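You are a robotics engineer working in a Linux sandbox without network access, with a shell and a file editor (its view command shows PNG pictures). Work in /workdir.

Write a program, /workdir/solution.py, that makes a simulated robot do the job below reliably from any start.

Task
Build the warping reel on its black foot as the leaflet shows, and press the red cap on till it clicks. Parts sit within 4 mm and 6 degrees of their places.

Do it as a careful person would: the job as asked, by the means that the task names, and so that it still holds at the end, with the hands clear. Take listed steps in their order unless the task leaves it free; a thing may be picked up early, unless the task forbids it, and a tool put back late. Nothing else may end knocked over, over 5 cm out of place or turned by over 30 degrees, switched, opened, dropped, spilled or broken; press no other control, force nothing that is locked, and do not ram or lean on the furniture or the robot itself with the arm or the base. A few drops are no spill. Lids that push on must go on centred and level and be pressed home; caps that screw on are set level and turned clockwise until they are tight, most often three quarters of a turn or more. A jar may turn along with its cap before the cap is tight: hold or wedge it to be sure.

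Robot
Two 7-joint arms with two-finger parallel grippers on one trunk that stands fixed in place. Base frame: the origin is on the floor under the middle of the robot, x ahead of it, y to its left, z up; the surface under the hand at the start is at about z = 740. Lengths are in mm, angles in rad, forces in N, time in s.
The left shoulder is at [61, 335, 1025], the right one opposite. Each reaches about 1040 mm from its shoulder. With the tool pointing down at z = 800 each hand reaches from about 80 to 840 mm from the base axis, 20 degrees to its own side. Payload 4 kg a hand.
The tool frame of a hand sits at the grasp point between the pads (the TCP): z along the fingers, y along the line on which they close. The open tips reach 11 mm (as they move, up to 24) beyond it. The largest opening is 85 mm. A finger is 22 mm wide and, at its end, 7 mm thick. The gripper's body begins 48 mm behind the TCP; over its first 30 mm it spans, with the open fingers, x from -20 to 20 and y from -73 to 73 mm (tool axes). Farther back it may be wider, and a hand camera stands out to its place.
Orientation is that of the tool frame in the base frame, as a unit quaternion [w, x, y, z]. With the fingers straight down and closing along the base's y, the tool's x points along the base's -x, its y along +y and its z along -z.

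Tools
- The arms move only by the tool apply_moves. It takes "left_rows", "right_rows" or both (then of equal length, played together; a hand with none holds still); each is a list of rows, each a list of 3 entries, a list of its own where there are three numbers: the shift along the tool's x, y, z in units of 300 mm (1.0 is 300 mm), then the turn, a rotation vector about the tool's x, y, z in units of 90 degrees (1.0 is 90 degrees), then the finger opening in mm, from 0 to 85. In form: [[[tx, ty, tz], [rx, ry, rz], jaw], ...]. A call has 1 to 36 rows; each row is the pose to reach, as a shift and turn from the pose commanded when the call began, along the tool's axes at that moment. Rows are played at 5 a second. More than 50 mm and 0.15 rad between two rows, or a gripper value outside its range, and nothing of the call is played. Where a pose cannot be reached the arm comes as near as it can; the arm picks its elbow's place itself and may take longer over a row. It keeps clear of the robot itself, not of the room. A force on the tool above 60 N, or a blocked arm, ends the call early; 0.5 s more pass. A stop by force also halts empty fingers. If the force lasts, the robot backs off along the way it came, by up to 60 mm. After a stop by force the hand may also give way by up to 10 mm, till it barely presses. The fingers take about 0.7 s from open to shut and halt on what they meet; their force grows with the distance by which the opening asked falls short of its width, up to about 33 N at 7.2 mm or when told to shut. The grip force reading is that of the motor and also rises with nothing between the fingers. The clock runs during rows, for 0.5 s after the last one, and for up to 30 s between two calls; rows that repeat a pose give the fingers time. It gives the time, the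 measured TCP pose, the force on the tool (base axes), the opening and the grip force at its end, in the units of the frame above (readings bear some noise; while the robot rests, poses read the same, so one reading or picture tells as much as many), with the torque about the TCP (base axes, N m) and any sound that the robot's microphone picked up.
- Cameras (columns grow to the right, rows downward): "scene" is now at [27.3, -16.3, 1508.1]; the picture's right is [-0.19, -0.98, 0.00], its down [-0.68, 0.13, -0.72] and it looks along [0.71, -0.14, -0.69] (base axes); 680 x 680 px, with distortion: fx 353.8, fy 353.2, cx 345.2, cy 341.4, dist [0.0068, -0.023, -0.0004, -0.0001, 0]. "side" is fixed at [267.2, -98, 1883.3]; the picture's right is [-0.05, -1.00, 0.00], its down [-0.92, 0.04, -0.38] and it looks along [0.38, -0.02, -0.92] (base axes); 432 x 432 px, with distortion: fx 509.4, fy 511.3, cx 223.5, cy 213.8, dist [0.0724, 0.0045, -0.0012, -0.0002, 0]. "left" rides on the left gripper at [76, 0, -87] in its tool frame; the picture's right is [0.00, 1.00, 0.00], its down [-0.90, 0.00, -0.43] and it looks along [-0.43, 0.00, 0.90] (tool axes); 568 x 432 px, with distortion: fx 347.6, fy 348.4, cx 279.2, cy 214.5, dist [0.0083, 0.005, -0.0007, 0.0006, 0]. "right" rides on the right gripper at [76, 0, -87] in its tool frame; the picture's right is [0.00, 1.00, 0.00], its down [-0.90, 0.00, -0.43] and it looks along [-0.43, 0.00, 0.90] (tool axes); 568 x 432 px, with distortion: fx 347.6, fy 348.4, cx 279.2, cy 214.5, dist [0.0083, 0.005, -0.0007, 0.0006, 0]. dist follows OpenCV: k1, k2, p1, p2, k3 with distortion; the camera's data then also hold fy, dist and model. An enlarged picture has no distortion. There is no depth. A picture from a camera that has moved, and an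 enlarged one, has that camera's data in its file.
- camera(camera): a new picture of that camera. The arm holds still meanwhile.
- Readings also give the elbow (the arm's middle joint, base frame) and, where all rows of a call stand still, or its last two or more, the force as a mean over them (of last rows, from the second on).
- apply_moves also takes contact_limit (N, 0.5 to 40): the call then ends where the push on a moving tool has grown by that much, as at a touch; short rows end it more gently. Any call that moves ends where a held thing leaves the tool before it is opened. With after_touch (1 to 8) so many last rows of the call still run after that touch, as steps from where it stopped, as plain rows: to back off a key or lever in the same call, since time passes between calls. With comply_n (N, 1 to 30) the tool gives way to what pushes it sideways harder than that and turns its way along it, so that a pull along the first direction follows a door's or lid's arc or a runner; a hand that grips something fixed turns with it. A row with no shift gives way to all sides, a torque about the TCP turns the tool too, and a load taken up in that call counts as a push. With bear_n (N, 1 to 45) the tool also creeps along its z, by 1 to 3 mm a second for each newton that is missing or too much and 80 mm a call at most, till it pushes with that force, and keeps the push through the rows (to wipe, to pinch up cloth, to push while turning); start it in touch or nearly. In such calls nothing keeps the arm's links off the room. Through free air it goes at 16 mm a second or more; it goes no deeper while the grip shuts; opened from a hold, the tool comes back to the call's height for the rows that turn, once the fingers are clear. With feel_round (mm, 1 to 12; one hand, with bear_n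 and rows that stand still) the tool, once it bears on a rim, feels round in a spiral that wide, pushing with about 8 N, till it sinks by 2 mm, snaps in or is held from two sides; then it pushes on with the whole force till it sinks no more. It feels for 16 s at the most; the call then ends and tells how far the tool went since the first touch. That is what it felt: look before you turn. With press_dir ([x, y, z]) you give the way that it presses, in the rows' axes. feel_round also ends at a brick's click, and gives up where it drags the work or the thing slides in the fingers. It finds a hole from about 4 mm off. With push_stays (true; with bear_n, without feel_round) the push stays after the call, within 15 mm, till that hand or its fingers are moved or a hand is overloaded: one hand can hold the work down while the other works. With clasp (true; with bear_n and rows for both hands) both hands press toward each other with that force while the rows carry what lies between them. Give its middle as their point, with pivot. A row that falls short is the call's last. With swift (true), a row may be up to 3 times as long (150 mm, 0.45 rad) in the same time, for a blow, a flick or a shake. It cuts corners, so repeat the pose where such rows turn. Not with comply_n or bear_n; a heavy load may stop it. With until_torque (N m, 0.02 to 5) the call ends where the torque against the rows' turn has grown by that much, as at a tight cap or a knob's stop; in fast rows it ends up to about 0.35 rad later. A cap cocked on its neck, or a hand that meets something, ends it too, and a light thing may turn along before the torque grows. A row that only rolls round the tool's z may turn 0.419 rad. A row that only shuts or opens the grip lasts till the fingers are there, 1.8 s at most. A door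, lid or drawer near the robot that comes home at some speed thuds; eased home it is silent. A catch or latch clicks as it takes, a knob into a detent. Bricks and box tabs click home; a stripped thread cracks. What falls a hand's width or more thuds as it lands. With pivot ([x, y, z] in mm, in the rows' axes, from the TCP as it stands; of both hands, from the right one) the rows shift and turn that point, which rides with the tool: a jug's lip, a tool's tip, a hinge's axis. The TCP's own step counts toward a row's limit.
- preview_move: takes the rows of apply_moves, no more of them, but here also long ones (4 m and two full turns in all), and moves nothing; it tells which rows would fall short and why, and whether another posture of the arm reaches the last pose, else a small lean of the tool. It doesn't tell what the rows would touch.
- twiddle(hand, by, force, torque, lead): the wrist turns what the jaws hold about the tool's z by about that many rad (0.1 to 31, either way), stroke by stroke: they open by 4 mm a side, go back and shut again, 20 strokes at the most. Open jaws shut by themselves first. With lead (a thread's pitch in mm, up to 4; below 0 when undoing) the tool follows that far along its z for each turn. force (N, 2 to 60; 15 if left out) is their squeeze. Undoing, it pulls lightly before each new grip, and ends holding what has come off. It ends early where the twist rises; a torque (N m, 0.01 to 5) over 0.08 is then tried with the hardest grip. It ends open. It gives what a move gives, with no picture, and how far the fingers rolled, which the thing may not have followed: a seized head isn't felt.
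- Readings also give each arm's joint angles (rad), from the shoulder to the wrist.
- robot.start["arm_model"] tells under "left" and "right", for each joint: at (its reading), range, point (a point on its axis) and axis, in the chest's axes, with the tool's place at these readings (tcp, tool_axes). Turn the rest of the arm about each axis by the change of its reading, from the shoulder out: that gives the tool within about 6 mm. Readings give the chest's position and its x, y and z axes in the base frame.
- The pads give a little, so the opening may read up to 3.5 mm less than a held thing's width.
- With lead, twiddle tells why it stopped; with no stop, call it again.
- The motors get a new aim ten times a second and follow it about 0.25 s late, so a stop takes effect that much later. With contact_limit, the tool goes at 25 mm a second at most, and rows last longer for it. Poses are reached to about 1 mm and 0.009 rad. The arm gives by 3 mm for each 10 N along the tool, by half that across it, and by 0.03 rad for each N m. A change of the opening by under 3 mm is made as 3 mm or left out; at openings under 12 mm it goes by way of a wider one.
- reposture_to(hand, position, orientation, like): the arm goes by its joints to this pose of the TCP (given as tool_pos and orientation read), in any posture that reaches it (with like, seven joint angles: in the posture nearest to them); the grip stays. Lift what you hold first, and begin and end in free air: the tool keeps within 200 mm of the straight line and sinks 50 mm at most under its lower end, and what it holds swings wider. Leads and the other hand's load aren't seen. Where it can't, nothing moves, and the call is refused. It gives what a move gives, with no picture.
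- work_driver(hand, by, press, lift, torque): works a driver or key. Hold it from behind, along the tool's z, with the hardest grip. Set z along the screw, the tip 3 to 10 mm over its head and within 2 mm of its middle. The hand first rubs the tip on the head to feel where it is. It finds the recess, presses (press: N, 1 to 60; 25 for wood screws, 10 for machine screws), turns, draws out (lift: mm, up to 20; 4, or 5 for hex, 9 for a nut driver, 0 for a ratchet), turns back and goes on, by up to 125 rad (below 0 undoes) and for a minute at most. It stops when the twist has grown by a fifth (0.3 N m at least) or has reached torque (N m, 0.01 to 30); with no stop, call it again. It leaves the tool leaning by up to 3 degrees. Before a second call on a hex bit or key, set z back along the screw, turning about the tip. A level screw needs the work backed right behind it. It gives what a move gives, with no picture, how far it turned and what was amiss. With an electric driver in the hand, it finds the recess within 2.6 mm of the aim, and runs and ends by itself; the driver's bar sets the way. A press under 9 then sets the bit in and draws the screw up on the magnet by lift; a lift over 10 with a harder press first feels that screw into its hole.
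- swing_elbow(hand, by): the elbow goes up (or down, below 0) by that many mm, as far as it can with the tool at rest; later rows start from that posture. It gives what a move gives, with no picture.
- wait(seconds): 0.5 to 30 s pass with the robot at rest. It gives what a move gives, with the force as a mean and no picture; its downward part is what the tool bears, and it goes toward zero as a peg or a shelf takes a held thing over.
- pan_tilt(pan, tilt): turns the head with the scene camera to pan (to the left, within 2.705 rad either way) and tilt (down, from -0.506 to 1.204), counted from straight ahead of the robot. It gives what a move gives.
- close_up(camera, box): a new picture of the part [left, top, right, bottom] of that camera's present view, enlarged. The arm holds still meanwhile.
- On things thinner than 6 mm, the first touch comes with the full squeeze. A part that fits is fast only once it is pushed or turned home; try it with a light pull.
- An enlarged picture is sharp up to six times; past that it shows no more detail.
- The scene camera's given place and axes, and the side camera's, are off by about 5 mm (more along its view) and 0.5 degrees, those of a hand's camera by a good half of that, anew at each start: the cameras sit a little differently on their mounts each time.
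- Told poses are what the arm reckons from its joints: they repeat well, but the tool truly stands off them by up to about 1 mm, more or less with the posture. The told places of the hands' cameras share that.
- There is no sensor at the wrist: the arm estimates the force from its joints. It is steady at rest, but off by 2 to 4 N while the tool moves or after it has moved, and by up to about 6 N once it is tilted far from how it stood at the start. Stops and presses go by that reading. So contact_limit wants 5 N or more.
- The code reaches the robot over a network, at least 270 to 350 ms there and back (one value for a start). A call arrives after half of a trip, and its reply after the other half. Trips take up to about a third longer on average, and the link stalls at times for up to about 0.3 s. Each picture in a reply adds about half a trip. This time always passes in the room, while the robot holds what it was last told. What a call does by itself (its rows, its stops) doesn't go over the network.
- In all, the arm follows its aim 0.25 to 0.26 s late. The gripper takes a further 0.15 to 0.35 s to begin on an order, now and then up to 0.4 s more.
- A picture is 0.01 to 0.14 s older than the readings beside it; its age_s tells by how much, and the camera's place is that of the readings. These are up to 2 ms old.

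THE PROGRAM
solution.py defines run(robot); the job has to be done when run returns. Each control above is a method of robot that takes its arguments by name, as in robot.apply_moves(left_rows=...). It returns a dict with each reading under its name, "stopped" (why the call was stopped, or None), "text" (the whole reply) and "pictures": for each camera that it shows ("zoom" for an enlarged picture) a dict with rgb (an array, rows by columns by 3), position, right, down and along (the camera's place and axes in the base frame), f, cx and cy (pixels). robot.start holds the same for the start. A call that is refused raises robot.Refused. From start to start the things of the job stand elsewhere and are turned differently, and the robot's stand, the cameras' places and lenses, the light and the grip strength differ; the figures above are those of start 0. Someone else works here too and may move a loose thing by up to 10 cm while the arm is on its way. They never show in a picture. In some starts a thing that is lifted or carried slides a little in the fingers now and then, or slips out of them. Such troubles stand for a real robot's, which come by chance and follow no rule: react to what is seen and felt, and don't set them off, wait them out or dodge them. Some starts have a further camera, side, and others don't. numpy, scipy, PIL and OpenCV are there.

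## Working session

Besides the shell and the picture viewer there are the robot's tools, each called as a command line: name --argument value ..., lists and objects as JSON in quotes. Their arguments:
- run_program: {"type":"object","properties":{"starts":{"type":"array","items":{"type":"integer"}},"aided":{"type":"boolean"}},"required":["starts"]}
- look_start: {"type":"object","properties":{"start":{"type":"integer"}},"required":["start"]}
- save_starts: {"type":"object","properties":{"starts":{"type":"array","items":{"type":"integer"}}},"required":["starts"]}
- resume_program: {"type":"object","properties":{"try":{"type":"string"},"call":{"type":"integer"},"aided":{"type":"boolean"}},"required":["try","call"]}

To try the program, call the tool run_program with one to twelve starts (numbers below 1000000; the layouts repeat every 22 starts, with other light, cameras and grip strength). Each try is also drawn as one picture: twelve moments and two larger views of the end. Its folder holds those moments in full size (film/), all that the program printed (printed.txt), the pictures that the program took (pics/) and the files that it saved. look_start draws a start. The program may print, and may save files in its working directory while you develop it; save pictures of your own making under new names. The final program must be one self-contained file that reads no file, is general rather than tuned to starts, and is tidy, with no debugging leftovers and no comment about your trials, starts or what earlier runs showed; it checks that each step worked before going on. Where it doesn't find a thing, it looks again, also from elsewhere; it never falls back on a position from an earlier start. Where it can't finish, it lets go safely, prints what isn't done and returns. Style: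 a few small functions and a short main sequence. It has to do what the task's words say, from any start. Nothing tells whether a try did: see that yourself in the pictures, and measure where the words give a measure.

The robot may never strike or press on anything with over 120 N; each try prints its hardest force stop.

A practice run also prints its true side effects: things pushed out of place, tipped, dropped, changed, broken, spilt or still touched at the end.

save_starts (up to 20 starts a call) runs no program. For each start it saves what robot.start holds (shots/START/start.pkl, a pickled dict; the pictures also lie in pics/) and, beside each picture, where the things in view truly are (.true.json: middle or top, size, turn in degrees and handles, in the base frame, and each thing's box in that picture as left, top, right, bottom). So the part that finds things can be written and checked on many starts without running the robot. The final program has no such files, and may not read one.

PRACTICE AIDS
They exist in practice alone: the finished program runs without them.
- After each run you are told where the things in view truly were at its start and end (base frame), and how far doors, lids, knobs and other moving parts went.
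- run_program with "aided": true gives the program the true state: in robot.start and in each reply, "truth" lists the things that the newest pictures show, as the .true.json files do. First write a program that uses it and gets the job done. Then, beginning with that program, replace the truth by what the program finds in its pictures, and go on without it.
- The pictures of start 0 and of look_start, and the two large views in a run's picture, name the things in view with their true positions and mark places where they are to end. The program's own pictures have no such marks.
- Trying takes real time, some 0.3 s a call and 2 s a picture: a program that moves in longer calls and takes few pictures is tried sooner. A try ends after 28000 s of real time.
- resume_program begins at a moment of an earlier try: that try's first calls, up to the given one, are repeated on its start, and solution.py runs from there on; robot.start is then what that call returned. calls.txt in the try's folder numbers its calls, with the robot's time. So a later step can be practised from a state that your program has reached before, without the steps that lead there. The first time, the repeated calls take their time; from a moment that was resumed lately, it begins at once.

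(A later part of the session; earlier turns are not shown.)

```bash
cd /workdir; cat dev/p6_bench.py
```

```text
# ---------------------------------------------------------------- the work bench

ORDER = (RING, ARM, ARM, STAVE, STAVE, STAVE, STAVE, ARM, ARM, CAP)


class Bench:
    """What is known of the things on the table, and the looks that keep it up to date."""

    def __init__(self, robot):
        self.robot, readings = robot, dict(robot.start)
        self.left, self.right = self.hands = Hand(robot, "left", readings), Hand(robot, "right", readings)
        self.head_picture = self.overview = self.table = self.foot = self.leaflet = self.rack = None
        self.head_correction = np.eye(4)
        self.built, self.loose, self.balked = [], [], []

    def parts(self, shape):
        return [part for part in self.built if part.shape is shape]

    def fixed(self):
        return [thing for thing in (self.foot, self.leaflet, self.rack, *self.built) if thing]

    def things(self, but=None):
        return [thing for thing in self.fixed() + self.loose if thing is not but]

    def next_shape(self):
        return ORDER[len(self.built)] if len(self.built) < len(ORDER) else None

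    def missing(self, shape):
        """How many parts of this shape are neither on the reel nor known to lie somewhere."""
        return ORDER.count(shape) - sum(part.shape is shape for part in self.built + self.loose)

    def hands_for(self, point):
        return sorted(self.hands, key=lambda hand: norm(point - hand.shoulder))

    def on_axle(self, part):
        """Whether a part is well down the axle, where it would jam if it were simply pulled up."""
        return (part.shape in (RING, ARM) and norm((part.at - self.foot.at)[:2]) < 8
                and part.at[2] < TABLE_Z + UPPER_CROSS - 10)

    def bring_in(self, hand):
        """Gets the other hand out of this one's way."""
        for other in self.hands:
            if other is not hand:
                other.park(self.things())

    def get_ready(self):
        """Gets a first overview, and sets all three cameras right by the foot."""
        self.find_fixtures()
        self.survey()
        for hand in self.hands:
            self.calibrate(hand)
        measured = self.foot.at.copy()
        self.survey()
        offset, eye = frame(measured - self.foot.at), View(self.head_picture).pose
        if norm(offset[:3, 3]) > 30:
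            raise Trouble("the foot is not where it was")
        self.head_correction = inv(eye) @ offset @ eye @ self.head_correction
        self.table = carry(offset, self.table)
        move_all(self.things(), offset)

    def find_fixtures(self):
        """Finds the table, the foot and the leaflet with the head's camera."""
        for hand in self.hands:
            if self.foot is None:
                hand.move(frame(hand.rest[:3, 3], hand.aim[:3, :3]))
                hand.straighten()
            hand.park(self.things())
        for pan, tilt in ((0, 0.85), (0.15, 0.7), (-0.15, 0.95)):
            self.left.note(self.robot.pan_tilt(pan=pan, tilt=tilt))
            self.head_picture = self.robot.camera(camera="scene")["pictures"]["scene"]
            view = View(self.head_picture, self.head_correction)
            self.table, self.foot = table_outline(view), find_foot(view)
            self.leaflet = self.foot and find_leaflet(view.keep_to(self.table), self.foot)
            if self.leaflet:
                return
        raise Trouble("the foot and the leaflet are not in sight")

    def calibrate(self, hand):
        """Works out how the hand's camera sits on its mount, from looks at the foot."""
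        self.bring_in(hand)
        marks, sights = np.array([(0, 0, 12), (0, 0, AXLE_TOP - 8)]), []
        for swing, tilt, distance in ((0, 45, 300), (45, 58, 230), (0, 28, 290), (-45, 58, 230)):
            for pose in hand.viewpoints(self.foot.at + 80 * UP, self.things(), (distance, distance + 40),
                                        (tilt, tilt + 10), swing):
                hand.travel(pose, self.things(), pause=1)
                view = hand.view()
                guesses = [Thing(FOOT, frame(place)) for place in foot_places(view, self.foot)]
                foot = best_of(guesses, [view], [], (5, 5, 5, 0, 0, 0), 12)[0]
                if fit([foot], [view], [], (5, 5, 5, 1, 1, 0)) > 0.5:
                    sights.append((view.pose, carry(inv(view.pose) @ foot.pose, marks)))
                    self.foot.pose = shift(*foot.at[:2], TABLE_Z)
        if len(sights) < 2:
            raise Trouble(f"the {hand.name} hand's camera doesn't see the foot")

        def misses(values):
            correction, foot = shift(*values[:3]) @ turn(*values[3:6]), shift(*values[6:], TABLE_Z)
            errors = [(carry(inv(pose @ correction) @ foot, marks) - seen) / (0.5, 0.5, 0.8) for pose, seen in sights]
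            return np.r_[np.ravel(errors), values[:6] / (2, 2, 3, 0.25, 0.25, 0.25)]

        values = least_squares(misses, np.r_[np.zeros(6), self.foot.at[:2]], loss="soft_l1").x
        if np.abs(misses(values)).max() > 7:
            raise Trouble("the foot has moved between two looks")
        hand.correction = hand.correction @ shift(*values[:3]) @ turn(*values[3:6])
        self.foot.pose = shift(*values[6:], TABLE_Z)

    def survey(self):
        """Looks over the whole table with the head's camera, with both hands out of the way."""
        for hand in self.hands:
            hand.park(self.things())
        corners = box((400, 880), self.foot.at[1] + np.array([-560, 620]), (TABLE_Z,))
        part = zoom_box(self.head_picture, View(self.head_picture).pose, corners)
        picture = self.robot.close_up(camera="scene", box=part)["pictures"]["zoom"]
        self.overview = View(picture, self.head_correction).keep_to(self.table)
        self.follow_foot(self.overview, [])
        self.follow_arms([self.overview], [], 180)
        self.scan([self.overview], ARM)
        self.rack = find_rack(self.overview, [thing for thing in self.things(but=self.rack)
                                              if thing.shape is not STAVE or thing in self.built]) or self.rack
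        for shape in (RING, CAP, STAVE):
            self.scan([self.overview], shape)

    def inspect(self, point, shape, close):
        """Looks at a place from two sides with a hand's camera, and notes the parts of this shape there."""
        radius = {RING: 75, CAP: 50}.get(shape) if close else None
        distances, sidestep = ((200, 250, 300, 350), 0.4) if radius else ((300, 350, 400), 0.25)
        for hand in self.hands_for(point):
            stands, views = hand.viewpoints(point, self.things(), distances, sidestep=sidestep), []
            for pose in stands:
                self.bring_in(hand)
                hand.travel(pose, self.things())
                views.append(hand.view(radius and ball(point, radius)).keep_to(self.table))
            if views:
                if self.rack:
                    refit(self.rack, views, self.things(but=self.rack), 8, (3, 3, 0, 0, 0, 1), 0.5)
                return self.scan(views, shape, sure=bool(radius) or shape in (ARM, STAVE))

    def scan(self, views, shape, sure=False):
        """Replaces what is known of the loose parts of this shape by what the views show."""
        found = self.check_seat(views, sure) if shape is self.next_shape() and shape is not CAP else []
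        known = [thing for thing in self.things() if thing in self.fixed() or thing.shape is not shape]
        earlier = [old for old in self.loose if old.shape is shape]
        unseen = [old for old in earlier if not all(view.shows(ball(old.at, 12), known).any() for view in views)]
        wanted = ORDER.count(shape) - len(self.parts(shape))
        if shape is STAVE and self.rack:
            found += staves_in(self.rack, views, known + found)
        if len(found) < wanted:
            spot = {ARM: spot_arms, RING: spot_ring, CAP: spot_cap, STAVE: spot_lying_staves}[shape]
            found += spot(views, known + found, [old for old in earlier if old not in unseen])
        for thing in found:
            thing.sure, thing.score = sure, likeness([thing], views, known)
        found += [old for old in unseen if all(norm(new.at - old.at) > 22 for new in found + self.parts(shape))]
        found.sort(key=lambda thing: -thing.score)
        self.loose = [thing for thing in self.loose if thing.shape is not shape] + found[:wanted]

    def check_seat(self, views, sure, seat=None):
        """Looks for the next part at its seat. If it surely sits right it counts to the reel, and else it is given."""
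        shape, seat = self.next_shape(), self.seat().pose if seat is None else seat
        found = spot_on_seat(shape, seat, views, self.fixed())
        for part in found if sure else ():
            spin = turn_of(inv(seat) @ part.pose)[2] * (shape is ARM)
            if (abs(part.at[2] - seat[2, 3]) < 5 and angle_between(part.pose[:3, 2], seat[:3, 2]) < 7
                    and (abs(spin) < 20 or not self.parts(ARM))):
                self.built.append(Thing(shape, seat @ turn(z=spin)))
                return []
        return found

    def follow_foot(self, view, others):
        """Brings the place of the reel up to date, unless the hand hides the foot."""
        reel = [self.foot, *self.built]
        if view.hand and self.next_shape() is STAVE and view.shows(carry(self.foot.pose, FOOT_RIM), reel + others).mean() < 0.3:
            return
        for place in foot_places(view, self.foot):
            foot, *built = (Thing(thing.shape, frame(place - self.foot.at) @ thing.pose) for thing in reel)
            if refit(foot, [view], others + built, 12, (3, 3, 0, 0, 0, 0), 0.42):
                return move_all(reel, frame((foot.at - self.foot.at) * (1, 1, 0)))
        raise Trouble("the foot is not where it was")

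    def follow_arms(self, views, others, spin=25):
        """Brings the turn of each arm of the reel up to date."""
        arms, staves = self.parts(ARM), self.parts(STAVE)
        if arms:
            search(arms + staves, views[:1], others + [self.foot], 0, spin)
        for side in range(min(len(arms), 2)):
            group = arms[side::2] + staves[2 * side:2 * side + 2]
            rest = [part for part in (self.foot, *self.built) if part not in group]
            fit(group, views, others + rest, (0, 0, 0, 0, 0, 2))

    def seat(self):
        """Where the next part belongs."""
        shape, arms = self.next_shape(), self.parts(ARM)
        count = len(self.parts(shape))
        if shape is STAVE:
            hole = carry(arms[count // 2].pose, (HOLE_X * (1 - 2 * (count % 2)), 0, 0))
            return Goal(shape, shift(*hole[:2], TABLE_Z + LOWER_CROSS + 69), 25, True)
        level = {RING: BOSS_TOP + 4, CAP: CAP_LEVEL, ARM: LOWER_CROSS if count < 2 else UPPER_CROSS}[shape]
        pose = shift(*self.foot.at[:2], TABLE_Z + level)
        if shape is ARM:
            yaw = bearing(arms[max(count - 2, 0)].pose[:3, 0]) + 90 * (count == 1) if count else self.first_yaw()
            pose = pose @ turn(z=yaw) @ turn(x=180 * (count % 2))
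        return Goal(shape, pose, TABLE_Z + AXLE_TOP + 8 - Thing(shape, pose).lowest(), True)

    def first_yaw(self):
        """The turn for the lower cross that is clear of the leaflet and within the left hand's reach."""
        def cost(yaw):
            poses = [shift(*self.foot.at[:2], TABLE_Z + LOWER_CROSS) @ turn(z=yaw + side) for side in (0, 90)]
            room = min(Thing(ARM, pose).clearance([self.leaflet, *filter(None, [self.rack])]) for pose in poses)
            return (30 - room) / 3 + sum(min(awkwardness(self.left, pose @ shift(-53, 0, 18) @ pointing(0, 42), 176), 50)
                                         for pose in poses)
        return min(range(-110, 0, 5), key=cost)

    def resting_places(self, shape):
        """Where a part can be put down: in the rack, or on the bare table in ways that may lead to a better grip."""
        for hole in RACK_HOLES if shape is STAVE and self.rack else ():
            if Thing(STAVE, self.rack.pose @ shift(*hole)).clearance(self.things(but=self.rack)) > 15:
                yield Goal(shape, self.rack.pose @ shift(*hole), 25, False)
        attitudes = {RING: [turn()], STAVE: [turn(y=90)], CAP: [turn(), turn(y=90)],
                     ARM: [turn(x=180 * (len(self.parts(ARM)) % 2)), turn(y=90)]}[shape]
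        spots = sorted(product((470, 530), range(-400, 401, 100)), key=lambda spot: abs(abs(spot[1]) - 240) + spot[0] / 2)
        for attitude in attitudes:
            yaws = (0,) if attitude[2, 2] > 0.9 and shape is not ARM else (0, 90, 180, 270, 45, 135, 225, 315)
            for yaw, side in product(yaws, (1, -1)):
                poses = (shift(*spot, TABLE_Z - Thing(shape, attitude).lowest()) @ turn(z=yaw) @ attitude
                         for spot in spots if spot[1] * side > 0)
                yield from (Goal(shape, pose, HOVER, False) for pose in islice(filter(
                    lambda pose: self.is_bare(Thing(shape, pose)), poses), 1))

    def is_bare(self, thing):
        """Whether the table is bare under and round a thing."""
        ground = np.vstack([carry(thing.pose, thing.shape.skin) + step for step in ball(0, 30)])
        ground[:, 2] = TABLE_Z
        green = self.overview.sample(self.overview.colours["green"], self.overview.pixels(ground))
        return green.mean() > 0.97 and thing.clearance(self.things()) >= 30
```

```bash
cd /workdir; cat dev/p3_find.py; cat dev/p2_vision.py
```

```text
# ---------------------------------------------------------------- finding things in pictures

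LEAST_SCORE = {RING: 0.52, ARM: 0.63, STAVE: 0.52}


def flat_map(view, mask, z, centre, half, cell):
    """A mask laid out on a level plane round a centre (rows along x), and the place of each cell."""
    xs, ys = (np.arange(-h, h + 1, cell) + c for h, c in zip(half, centre))
    places = np.dstack([*np.meshgrid(xs, ys, indexing="ij"), np.full((len(xs), len(ys)), z)])
    return view.sample(mask, view.pixels(places)), places


def blobs(mask):
    """The mask's patches as arrays of (column, row), the largest first."""
    _, labels, stats, _ = cv2.connectedComponentsWithStats((mask > 0.5).astype(np.uint8))
    order = 1 + np.argsort(-stats[1:, cv2.CC_STAT_AREA])
    return [np.argwhere(labels == k)[:, ::-1] for k in order[:25] if stats[k, cv2.CC_STAT_AREA] > 12]


def unexplained(view, colour, known):
    """The table's pixels of a colour, but for those of known things of that colour and of the leaflet."""
    mask = view.colours[colour] * view.table
    cover = np.zeros(mask.shape, np.uint8)
    for thing in known:
        for piece in thing.shape.pieces if thing.shape.colour in (colour, "") else ():
            outline = cv2.convexHull(np.clip(view.pixels(carry(thing.pose, piece)), -9000, 9000).astype(np.int32))
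            cv2.fillConvexPoly(cover, outline, 1)
    return mask * (cv2.dilate(cover, np.ones((5, 5), np.uint8)) == 0)


def places_of(view, mask, z):
    """Where the mask's pixels lie on a level, as far as that is within the robot's range."""
    places = view.on_level(np.argwhere(mask > 0.5)[:, ::-1], z)
    return places[(np.abs(places[:, :2] - (650, 0)) < (420, 800)).all(1)]


def table_outline(view):
    """The corners of the green table top."""
    green, places = flat_map(view, view.colours["green"], TABLE_Z, (650, 0), (450, 900), 4)
    patches = blobs(cv2.erode(green, np.ones((3, 3), np.uint8)))
    cells = np.vstack([patch for patch in patches if len(patch) > len(patches[0]) / 20])
    corners = cv2.convexHull(places[cells[:, 1], cells[:, 0], :2].astype(np.float32))[:, 0]
    return np.c_[corners, np.full(len(corners), TABLE_Z)]


def dark_discs(view, centre, half):
    """Places round a centre where the foot may stand: round, largely dark patches with green round them."""
    dark, places = flat_map(view, view.colours["grey"], TABLE_Z + 13, centre, np.add(half, 100), 3)
    green = flat_map(view, view.colours["green"], TABLE_Z + 13, centre, np.add(half, 100), 3)[0]
    radius = np.hypot(*np.mgrid[-34:35, -34:35]) * 3.0
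    inside, around = (ring / ring.sum() for ring in (radius < 76, (radius > 82) & (radius < 96)))
    match = (cv2.filter2D(1 - green, -1, inside) ** 3 * cv2.filter2D(green, -1, around)
             * np.sqrt(np.abs(cv2.filter2D(dark, -1, inside))) * (np.abs(places[..., :2] - centre) < half).all(2))
    return [pose[:3, 3] - 13 * UP for pose in peaks(places.reshape(-1, 3), np.zeros(1), [match.ravel()], 50, 30, 0.2)]


def foot_places(view, foot):
    """Where the foot stood, and then the places nearby that it may have been moved to."""
    return [foot.at.copy(), *dark_discs(view, foot.at[:2], (130, 130))[:4]]


def find_foot(view):
    guesses = [Thing(FOOT, frame(place)) for place in dark_discs(view, (650, 0), (330, 550))]
    foot, score = best_of(guesses, [view], [], (5, 5, 0, 0, 0, 0), 12) if guesses else (None, 0)
    return foot if score > 0.42 else None


def find_leaflet(view, foot):
    """The leaflet, from the long pale strip that its lower edge makes on the table behind the foot."""
    pale = np.maximum(view.colours["white"], unexplained(view, "grey", [foot])) * view.table
    strips = best_bars([view], [cv2.morphologyEx(pale, cv2.MORPH_CLOSE, np.ones((5, 5)))], [], TABLE_Z, 420, 30, 0.35)
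    guesses = [Thing(LEAFLET, frame(strip[:3, 3]) @ turn(z=wrapped(bearing(strip[:3, 1]), 180)) @ shift(-15))
               for strip in strips]
    guesses = [guess for guess in guesses if carry(inv(guess.pose), foot.at)[0] < -60][:4]
    return best_of(guesses, [view], [foot], (5, 5, 0, 0, 0, 3), 20)[0] if guesses else None


def best_bars(views, masks, known, z, length, width, least):
    """Where bars of this size lie on a level, as far as the views' masks tell: their poses, the clearest first."""
    cell = max(2.0, length / 130, width / 40)
    covered = np.vstack([places_of(view, mask, z) for view, mask in zip(views, masks)])
    if len(covered) < 70:
        return []
    centre, half = (covered.min(0) + covered.max(0))[:2] / 2, np.ptp(covered, axis=0)[:2] / 2 + 60
    votes, voters = 0.004, 0.01
    for view, mask in zip(views, masks):
        flat, places = flat_map(view, mask, z, centre, half, cell)
        seen = view.shows(places.reshape(-1, 3), known).reshape(flat.shape)
        votes, voters = votes + flat * seen, voters + seen
    level = (votes / voters).astype(np.float32)
    count = int((np.hypot(length, width) / 2 + 16) / cell)
    x, y = np.mgrid[-count:count + 1, -count:count + 1] * cell
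    yaws, matches = np.arange(-90, 90, 2.5), []
    for yaw in np.radians(yaws):
        along, across = np.abs(x * np.cos(yaw) + y * np.sin(yaw)), np.abs(y * np.cos(yaw) - x * np.sin(yaw))
        bar = (along < length / 2) & (across < width / 2)
        rim = (along < length / 2 + 14) & (across < width / 2 + 12) & ~bar
        kernel = (bar / bar.sum() - 0.5 * rim / rim.sum()).astype(np.float32)
        matches.append(cv2.filter2D(level, -1, kernel, borderType=cv2.BORDER_CONSTANT))
    return peaks(places.reshape(-1, 3), yaws, np.reshape(matches, (len(yaws), -1)), length, width, least)


def peaks(places, yaws, matches, length, width, least):
    """The poses of the best matches, given for each yaw and place, that don't overlap one another."""
    yaw_at, match, poses = yaws[np.argmax(matches, 0)], np.max(matches, 0), []
    while match.max() > least and len(poses) < 8:
        poses.append(frame(places[match.argmax()]) @ turn(z=yaw_at[match.argmax()]))
        match[(np.abs(carry(inv(poses[-1]), places))[:, :2] < (length * 0.6, width)).all(1)] = 0
    return poses


def fit_lying(shape, bar, attitudes, views, others):
    """An arm or stave along a bar that was seen on a level; either end may rest on something higher."""
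    half, eye = shape.corners.max(), np.mean([view.eye for view in views], axis=0)
    slack = (4, 4, 4, 2, 2, 3) if len(views) > 1 else (4, 4, 0, 0, 0, 3)
    best, most = None, 0.0
    for rises in [(0, 0), (15, 0), (0, 15), (15, 15), (32, 0), (0, 32), (55, 0), (0, 55), (40, 40)]:
        ends = carry(bar, [(-half, 0, 0), (half, 0, 0)])
        ends += (eye - ends) * np.array(rises)[:, None] / (eye[2] - ends[:, 2:])
        along = unit(ends[1] - ends[0])
        level = frame(ends.mean(0)) @ turn(z=bearing(along)) @ turn(y=-np.degrees(np.arcsin(along[2])))
        guesses = [Thing(shape, level @ attitude) for attitude in attitudes]
        for guess in guesses:
            search([guess], views, others, 8, 3)
            slide(guess, views, others, 100)
        thing, score = best_of(guesses, views, others, slack, 2)
        best, most = (thing, score) if score > most else (best, most)
        if most > 0.7 or len(views) == 1:
            break
    least = LEAST_SCORE[shape] - 0.1 * (len(views) == 1)
    return best if most > least and colour_share(best, views, others) > 0.5 else None


def spot_arms(views, known, earlier):
    """The arms, looked for along orange bars and where they were seen earlier."""
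    masks = [unexplained(view, "orange", known) for view in views]
    bars = [bar @ shift(z=-6) for bar in best_bars(views, masks, known, TABLE_Z + 21, 260, 28, 0.45)]
    bars += [shift(*arm.at[:2], TABLE_Z + 15) @ turn(z=bearing(arm.pose[:3, 0])) for arm in earlier
             if all(Thing(ARM, bar).gap([arm.at]) > 4 for bar in bars)]
    attitudes, arms = [shift(z=2 * (roll % 180 > 0)) @ turn(x=roll) for roll in (0, 180, 90, 270)], []
    for k, bar in enumerate(bars):
        others = known + arms + [Thing(ARM, later @ shift(z=-2)) for later in bars[k + 1:]]
        arm = fit_lying(ARM, bar, attitudes, views, others)
        arms += [arm] if arm and all(other.gap([arm.at]) > 4 for other in arms) else []
    return arms


def spot_lying_staves(views, known, earlier):
    """Staves are as pale as the boards that they may lie on, so they are looked for by their outlines."""
    view, staves = views[0], []
    wood = unexplained(view, "tan", [thing for thing in known if thing.shape is not RACK])
    places = places_of(view, cv2.morphologyEx(wood, cv2.MORPH_OPEN, np.ones((3, 3))), TABLE_Z + 12)
    places = np.unique(np.round(places / 4), axis=0) * 4
    if len(places) < 20:
        return []
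    middle, yaws = view.on_level(np.array(wood.shape[::-1]) / 2, TABLE_Z + 12), np.arange(0, 180, 5)
    moves, blur = [frame(place - middle) for place in places], blur_for(3, middle, [view])
    matches = [edge_scores([Thing(STAVE, frame(middle) @ turn(z=yaw) @ turn(y=90))], [view], [], moves, blur)
               for yaw in yaws]
    bars = [shift(*stave.at[:2], TABLE_Z + 12) @ turn(z=bearing(stave.pose[:3, 2])) for stave in earlier
            if abs(stave.pose[2, 2]) < 0.7]
    for bar in bars + peaks(places, yaws, matches, 120, 14, 0.3):
        staves.append(fit_lying(STAVE, bar, [turn(y=90)], views, known))
    staves = [stave for stave in staves if stave and stave.clearance(known) > -4]
    staves.sort(key=lambda stave: -likeness([stave], views, known))
    return [stave for k, stave in enumerate(staves) if all(other.gap([stave.at]) > 4 for other in staves[:k])]


def round_places(views, shape, known, area):
    """The places of patches of the shape's colour that are about as large as it is, in all the views."""
    def rays(view):
        for patch in blobs(unexplained(view, shape.colour, known)):
            distance = norm(view.on_level(patch.mean(0), TABLE_Z + 11) - view.eye)
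            if 0.2 < len(patch) * (distance / view.f) ** 2 / area < 2.2:
                yield view.rays(patch.mean(0))

    places = []
    for bundle in product(*(list(islice(rays(view), 4)) for view in views)):
        across = [np.eye(3) - np.outer(ray, ray) for ray in bundle]
        level = 1e-4 * np.outer(UP, UP)
        place = np.linalg.solve(sum(across) + level, sum(plane @ view.eye for plane, view in zip(across, views))
                                + level @ UP * (TABLE_Z + 11))
        if -15 < place[2] - TABLE_Z < 220 and norm(across[0] @ (place - views[0].eye)) < 8:
            places.append(place)
    return places


def spot_ring(views, known, earlier):
    """The ring; in bright light its patch may merge with a board in one of the views."""
    slack = (4, 4, 5, 10, 10, 0) if len(views) > 1 else (4, 4, 0, 0, 0, 0)
    places = round_places(views, RING, known, 2300) + [ring.at for ring in earlier]
    places += [place for view in views if len(views) > 1 for place in round_places([view], RING, known, 2300)]
    if not places:
        return []
    ring, score = best_of([Thing(RING, frame(place)) for place in places], views, known, slack, 14)
    if len(views) > 1:
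        leans = [(0, 0)] + list(product((10, 25), range(0, 360, 90)))
        ring, score = best_of(leaning(RING, ring.at, leans), views, known, slack, 2)
    return [ring] if score > 0.45 and colour_share(ring, views, known) > 0.45 else []


def spot_cap(views, known, earlier):
    """The cap; it may lie any way up, so many attitudes are tried."""
    places = round_places(views, CAP, known, 420)
    if len(views) == 1 or not places + earlier:
        return [Thing(CAP, frame(place)) for place in places[:1]]
    leans = [(0, 0), (180, 0)] + [(tilt, heading) for tilt, step in ((25, 60), (50, 40), (88, 20), (150, 60))
                                  for heading in range(0, 360, step)]
    guesses = leaning(CAP, places[0] if places else earlier[0].at, leans)
    guesses.sort(key=lambda cap: -edge_scores([cap], views, known, [np.eye(4)], blur_for(1.5, cap.at, views))[0])
    cap, score = best_of(guesses[:10], views, known, (2, 2, 2, 20, 20, 20), 2)
    return [cap] if score > 0.4 and colour_share(cap, views, known) > 0.5 else []


def leaning(shape, place, leans):
    return [Thing(shape, frame(place) @ turn(z=heading) @ turn(y=tilt)) for tilt, heading in leans]


def spot_on_seat(shape, seat, views, known):
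    """The part that sits on this seat. An arm may instead rest higher on the axle, or have sunk to the lower cross."""
    def doubles(arm):
        return any(other.shape is ARM and abs(arm.at[2] - other.at[2]) < 12
                   and abs(arm.pose[:3, 0] @ other.pose[:3, 0]) > 0.5 for other in known)

    levels = {seat[2, 3], seat[2, 3] + 17, TABLE_Z + LOWER_CROSS + 18} if shape is ARM else [seat[2, 3]]
    guesses = [Thing(shape, shift(z=level - seat[2, 3]) @ seat) for level in levels]
    if shape is STAVE:
        guesses += [Thing(shape, turn(*3 * lean, about=seat[:3, 3] - 69 * UP) @ seat) for lean in circle(1, 0, 0, 6)[:, :3]]
    for guess in guesses if shape is ARM else ():
        search([guess], views, known, 0, 90)
    part, score = best_of(guesses, views, known, (2, 2, 4, 2, 2, 3 * (shape is ARM)), 4,
                          lambda parts, *seen: 0 if shape is ARM and doubles(parts[0]) else likeness(parts, *seen))
    return [part] if score > LEAST_SCORE[shape] and colour_share(part, views, known) > 0.4 else []


def rack_score(racks, views, others):
    """Like the edge score, with something added for staves that stand in the rack's holes."""
    staves = [Thing(STAVE, racks[0].pose @ shift(*hole)) for hole in RACK_HOLES]
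    return edge_score(racks, views, others) + edge_scores(staves, views, [*racks, *others], [np.eye(4)], 2.0)[0] / 3


def find_rack(view, known):
    """The stave rack: a pale wooden plate with a block on it."""
    wood = cv2.morphologyEx(unexplained(view, "tan", known), cv2.MORPH_OPEN, np.ones((3, 3)))
    plates = best_bars([view], [wood], known, TABLE_Z + 6, 210, 160, 0.45)[:3]
    guesses = [Thing(RACK, plate @ shift(z=-6) @ turn(z=yaw)) for plate in plates for yaw in (0, 90, 180, 270)]
    if not guesses:
        return None
    for guess in guesses:
        search([guess], [view], known, 20, 12)
    rack, score = best_of(guesses, [view], known, (4, 4, 0, 0, 0, 3), 4, rack_score)
    return rack if score > 0.55 else None


def staves_in(rack, views, known):
    """The staves that stand in the rack."""
    staves = [Thing(STAVE, rack.pose @ shift(*hole)) for hole in RACK_HOLES]
    for stave in sorted(staves, key=lambda stave: norm(stave.at - views[0].eye)):
        others = known + [other for other in staves if other is not stave]
        if not refit(stave, views, others, 0, (1, 1, 1, 1, 1, 0), 0.45) or colour_share(stave, views, others) < 0.6:
            staves.remove(stave)
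    return staves


# ---------------------------------------------------------------- pictures

HUES = {"green": (-0.17, 0.19), "grey": (0.03, 0.03), "tan": (0.19, 0.33), "orange": (0.45, 0.58),
        "red": (0.80, 0.12)}


class View:
    """A picture without distortion, with its camera's pose and the hand that shows in it."""

    def __init__(self, picture, correction=np.eye(4), hand=()):
        self.f, self.centre, self.hand = picture["f"], np.array([picture["cx"], picture["cy"]]) - 0.5, list(hand)
        self.rgb = np.ascontiguousarray(picture["rgb"]).astype(np.float32)
        if "dist" in picture:
            lens = np.array([[self.f, 0, self.centre[0]], [0, picture["fy"], self.centre[1]], [0, 0, 1]])
            ideal = lens.copy()
            ideal[1, 1] = self.f
            maps = cv2.initUndistortRectifyMap(lens, np.array(picture["dist"]), None, ideal,
                                               self.rgb.shape[1::-1], cv2.CV_32FC1)
            self.rgb = cv2.remap(self.rgb, *maps, cv2.INTER_LINEAR, borderMode=cv2.BORDER_REPLICATE)
        axes = Rotation.from_matrix(np.c_[picture["right"], picture["down"], picture["along"]]).as_matrix()
        self.pose = frame(picture["position"], axes) @ correction
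        self.eye, self.slopes = self.pose[:3, 3], {}
        self.table = np.ones(self.rgb.shape[:2], np.float32)

    def keep_to(self, corners):
        """Marks the pixels that show the table, given its corners."""
        grid = np.dstack(np.meshgrid(*(np.arange(size) for size in self.table.shape[::-1])))
        places, planes = self.on_level(grid[::4, ::4], TABLE_Z)[..., :2], ConvexHull(corners[:, :2]).equations
        inside = (places @ planes[:, :2].T + planes[:, 2]).max(2) < 0
        self.table = cv2.resize(inside.astype(np.float32), self.table.shape[::-1], interpolation=cv2.INTER_NEAREST)
        return self

    def pixels(self, points):
        local = (points - self.eye) @ self.pose[:3, :3]
        return self.f * local[..., :2] / np.maximum(local[..., 2:], 1e-3) + self.centre

    def rays(self, pixels):
        flat = (np.asarray(pixels, float) - self.centre) / self.f
        return unit(np.concatenate([flat, np.ones_like(flat[..., :1])], -1) @ self.pose[:3, :3].T)

    def on_level(self, pixels, z):
        rays = self.rays(pixels)
        return self.eye + rays * (z - self.eye[2]) / np.minimum(rays[..., 2:], -1e-3)

    def shows(self, points, things=()):
        """Which points are in the picture, and hidden neither by these things nor by the hand."""
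        pixels = self.pixels(points)
        shown = ((pixels > 4) & (pixels < np.array(self.rgb.shape[1::-1]) - 5)).all(1)
        for thing, swell in [(thing, -0.15) for thing in things] + [(thing, 0.8) for thing in self.hand]:
            shown[shown] = ~thing.hides(points[shown], self.eye, swell)
        return shown

    @staticmethod
    def sample(image, pixels):
        grid = pixels.astype(np.float32).reshape(len(pixels), -1, 2)
        return cv2.remap(image, grid, None, cv2.INTER_LINEAR).reshape(pixels.shape[:-1] + image.shape[2:])

    def contrast(self, pixels, normals, blur):
        """How sharply the colour changes along each normal, for the brightness there."""
        if blur not in self.slopes:
            soft = cv2.GaussianBlur(self.rgb, (0, 0), blur)
            dx, dy = (cv2.Sobel(soft, -1, *order, scale=blur / 8) for order in ((1, 0), (0, 1)))
            light = cv2.GaussianBlur(soft.mean(2), (0, 0), 3 * blur)[..., None] + 40
            self.slopes[blur] = np.dstack([(dx * dx).sum(2), (dx * dy).sum(2), (dy * dy).sum(2)]) / light ** 2
        xx, xy, yy = np.moveaxis(self.sample(self.slopes[blur], pixels), -1, 0)
        x, y = normals[..., 0], normals[..., 1]
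        across = np.sqrt(np.maximum(xx * x * x + 2 * xy * x * y + yy * y * y, 0))
        along = np.sqrt(np.maximum(xx * y * y - 2 * xy * x * y + yy * x * x, 0))
        return np.maximum(across - along, 0)

    @cached_property
    def colours(self):
        """A mask for each colour of the kit, with the table's green as the measure of the light."""
        logs = np.log(cv2.GaussianBlur(self.rgb, (0, 0), 1.0) + 4)
        hue, light = -np.diff(logs, axis=2), logs.mean(2)
        nearest = np.argmin([norm(hue - value, axis=2) for value in HUES.values()], axis=0)
        table = (nearest == 0) & (light > 3.8)
        table_light = np.log(110)
        if table.mean() > 0.03:
            hue, table_light = hue - 0.6 * (np.median(hue[table], 0) - HUES["green"]), np.median(light[table])
            nearest = np.argmin([norm(hue - value, axis=2) for value in HUES.values()], axis=0)
        masks = {name: nearest == k for k, name in enumerate(HUES)}
        wood = masks["wood"] = masks["tan"] | masks["orange"]
        reddish = (hue[..., 0] > 0.285) | ((logs[..., 0] > np.log(252)) & (hue[..., 1] > 0.285))
        masks["tan"], masks["orange"] = wood & ~reddish, wood & reddish
        masks["white"] = (norm(hue - (0.03, 0.04), axis=2) < 0.16) & (light > min(table_light + 0.35, 5.3))
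        masks["grey"] &= ~masks["white"]
        return {name: mask.astype(np.float32) for name, mask in masks.items()}


# ---------------------------------------------------------------- fitting shapes to pictures

def visible_edges(things, view, others):
    """The points and directions of the things' edges that this view should show."""
    edges = []
    for thing in things:
        own = thing.shape.edges(carry(inv(thing.pose), view.eye))
        edges.append(np.hstack([carry(thing.pose, own[:, :3]), own[:, 3:] @ thing.pose[:3, :3].T]))
    edges = np.vstack(edges)
    edges = edges[view.shows(edges[:, :3], [*things, *others])]
    return edges[:, :3], edges[:, 3:]


def project_edges(view, points, directions):
    pixels = view.pixels(points)
    along = unit(view.pixels(points + 0.2 * directions) - pixels)
    return pixels, along[..., ::-1] * (1, -1)


def edge_scores(things, views, others, moves, blur=1.0):
    """For each move of the things, the share of their edges that the views bear out."""
    moves, total, count = np.array(moves), 0.0, 0
    for view in views:
        points, directions = visible_edges(things, view, others)
        if len(points):
            thin = slice(None, None, 1 + len(points) * len(moves) // 300000)
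            axes = moves[:, :3, :3].transpose(0, 2, 1)
            pixels, normals = project_edges(view, points[thin] @ axes + moves[:, None, :3, 3], directions[thin] @ axes)
            contrast = view.contrast(pixels, normals, blur)
            total += (contrast / (contrast + 0.02)).mean(1) * len(points)
            count += len(points)
    return np.zeros(len(moves)) + total / max(count, 40)


def edge_score(things, views, others=()):
    return edge_scores(things, views, others, [np.eye(4)])[0]


def likeness(things, views, others=()):
    """Like the edge score, with as much weight on an arm's middle or a stave's pegs as on all of it."""
    details = [Thing(DETAILS[thing.shape], thing.pose) for thing in things if thing.shape in DETAILS]
    score = edge_score(things, views, others)
    return (score + edge_score(details, views, [*things, *others])) / 2 if details else score


def move_all(things, move):
    for thing in things:
        thing.pose = move @ thing.pose


def blur_for(step, point, views):
    """The blur, in pixels, with which a search in steps of this length misses no edge near a point."""
    scale = max(view.f / norm(point - view.eye) for view in views)
    return float(2 ** np.round(np.log2(max(step * scale * 0.6, 1))))


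def search(things, views, others, reach, spin=0):
    """Shifts the things on the level by up to `reach`, and turns them, to where their edges show best."""
    step = max(reach / 10, min(1.5 * norm(things[0].at - view.eye) / view.f for view in views))
    offsets = np.arange(-round(reach / step), round(reach / step) + 1) * step
    steps = np.array(list(product(offsets, offsets, range(-spin, spin + 1))))
    turns = {angle: turn(z=angle, about=things[0].at) for angle in range(-spin, spin + 1)}
    moves = [shift(x, y) @ turns[angle] for x, y, angle in steps]
    scores = edge_scores(things, views, others, moves, blur_for(step, things[0].at, views))
    move_all(things, moves[np.argmax(scores - 0.0004 * norm(steps, axis=1))])


def slide(thing, views, others, reach):
    """Shifts a long thing along its length to where its edges show best."""
    along = thing.pose[:3, np.argmax(thing.shape.corners.max(0))]
    moves = [frame(along * way) for way in sorted(range(-reach, reach + 1), key=abs)]
    move_all([thing], moves[np.argmax(edge_scores([thing], views, others, moves))])


def edge_offsets(view, pixels, normals, window):
    """The way along each normal to the nearest clear edge, and how clear it is."""
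    steps = np.arange(-2 * window - 1, 2 * window + 1.1, 0.5)
    contrast = view.contrast(pixels[:, None] + steps[:, None] * normals[:, None], normals[:, None], 1.0)
    before, middle, after = contrast[:, :-4], contrast[:, 2:-2], contrast[:, 4:]
    peak = (middle >= contrast[:, 1:-3]) & (middle > contrast[:, 3:-1])
    clear = peak * middle ** 2 / (middle ** 2 + 0.02 ** 2)
    rows, best = np.arange(len(pixels)), np.argmax(clear * np.exp(-0.5 * (steps[2:-2] / window) ** 2), axis=1)
    before, middle, after = before[rows, best], middle[rows, best], after[rows, best]
    fine = np.clip(0.5 * (after - before) / np.maximum(2 * middle - before - after, 1e-6), -0.5, 0.5)
    return steps[2:-2][best] + fine, clear[rows, best]


def uncontested(pixels, normals, offsets):
    """Which edge points have found an edge that no other edge of the shape lies clearly nearer to."""
    found = pixels + offsets[:, None] * normals
    near = KDTree(pixels).query(found, 6)[1]
    rivals = np.abs(((found[:, None] - pixels[near]) * normals[near]).sum(2))
    alike = np.abs((normals[near] * normals[:, None]).sum(2)) > 0.9
    return ~(alike & (rivals < np.abs(offsets)[:, None] - 1)).any(1)


def fit(things, views, others, slack, axes=np.eye(3)):
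    """Moves the things as one till their edges lie on those in the views; gives the share borne out.

    `slack` tells how far their pose may be off: along the three axes, and about them.
    """
    both, moved = np.kron(np.eye(2), axes), np.zeros(6)
    stiffness = both @ np.diag(np.maximum(slack, 1e-3) ** -2) @ both.T
    for window in (5, 4, 3, 2, 1.5, 1.5):
        pivot, rows, offsets, weights = things[0].at.copy(), [], [], []
        for view in views:
            points, directions = visible_edges(things, view, others)
            if len(points) < 6:
                continue
            pixels, normals = project_edges(view, points, directions)
            offset, clear = edge_offsets(view, pixels, normals, window)
            slope = np.stack([((view.pixels(points + 0.1 * axis) - pixels) * normals).sum(1) * 10
                              for axis in np.eye(3)], axis=1)
            rows.append(np.hstack([slope, np.radians(np.cross(points - pivot, slope))]))
            offsets.append(offset)
            weights.append(clear * uncontested(pixels, normals, offset) * min(1.0, 100 / len(points)))
        if not rows:
            return 0.0
        rows, offsets, weights, step = np.vstack(rows), np.hstack(offsets), np.hstack(weights), np.zeros(6)
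        for spread in (window, window * 0.7, window * 0.5, window * 0.5):
            weighted = rows.T * weights / (1 + ((offsets - rows @ step) / spread) ** 2) ** 2
            step = np.linalg.solve(weighted @ rows + stiffness, weighted @ offsets - stiffness @ moved)
        move_all(things, shift(*step[:3]) @ turn(*step[3:], about=pivot))
        moved += step
    return edge_score(things, views, others)


def refit(thing, views, others, reach, slack, least):
    """Looks for a thing close to its pose, and moves it there if the views bear it out well enough."""
    seen = Thing(thing.shape, thing.pose)
    search([seen], views, others, reach)
    fit([seen], views, others, slack)
    found = likeness([seen], views, others) > least
    if found:
        thing.pose = seen.pose
    return found


def best_of(guesses, views, others, slack, reach, judge=likeness, axes=np.eye(3)):
    """Fits each guess, and gives the one that the views bear out best, with its score."""
    for guess in guesses:
        search([guess], views, others, reach)
        fit([guess], views, others, slack, axes)
    scores = [judge([guess], views, others) for guess in guesses]
    return guesses[np.argmax(scores)], max(scores)


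def colour_share(thing, views, others):
    """The share of the thing's place in the views that has its colour."""
    core = np.vstack([line(piece.mean(0), corner, 3)[:-1, :3] for piece in thing.shape.pieces for corner in piece])
    core, found, colour = carry(thing.pose, core), [], "wood" if thing.shape in (ARM, STAVE) else thing.shape.colour
    for view in views:
        shown = core[view.shows(core, others)]
        if len(shown):
            found += list(view.sample(view.colours[colour], view.pixels(shown)))
    return np.mean(found) if len(found) > 10 else 0.0
```

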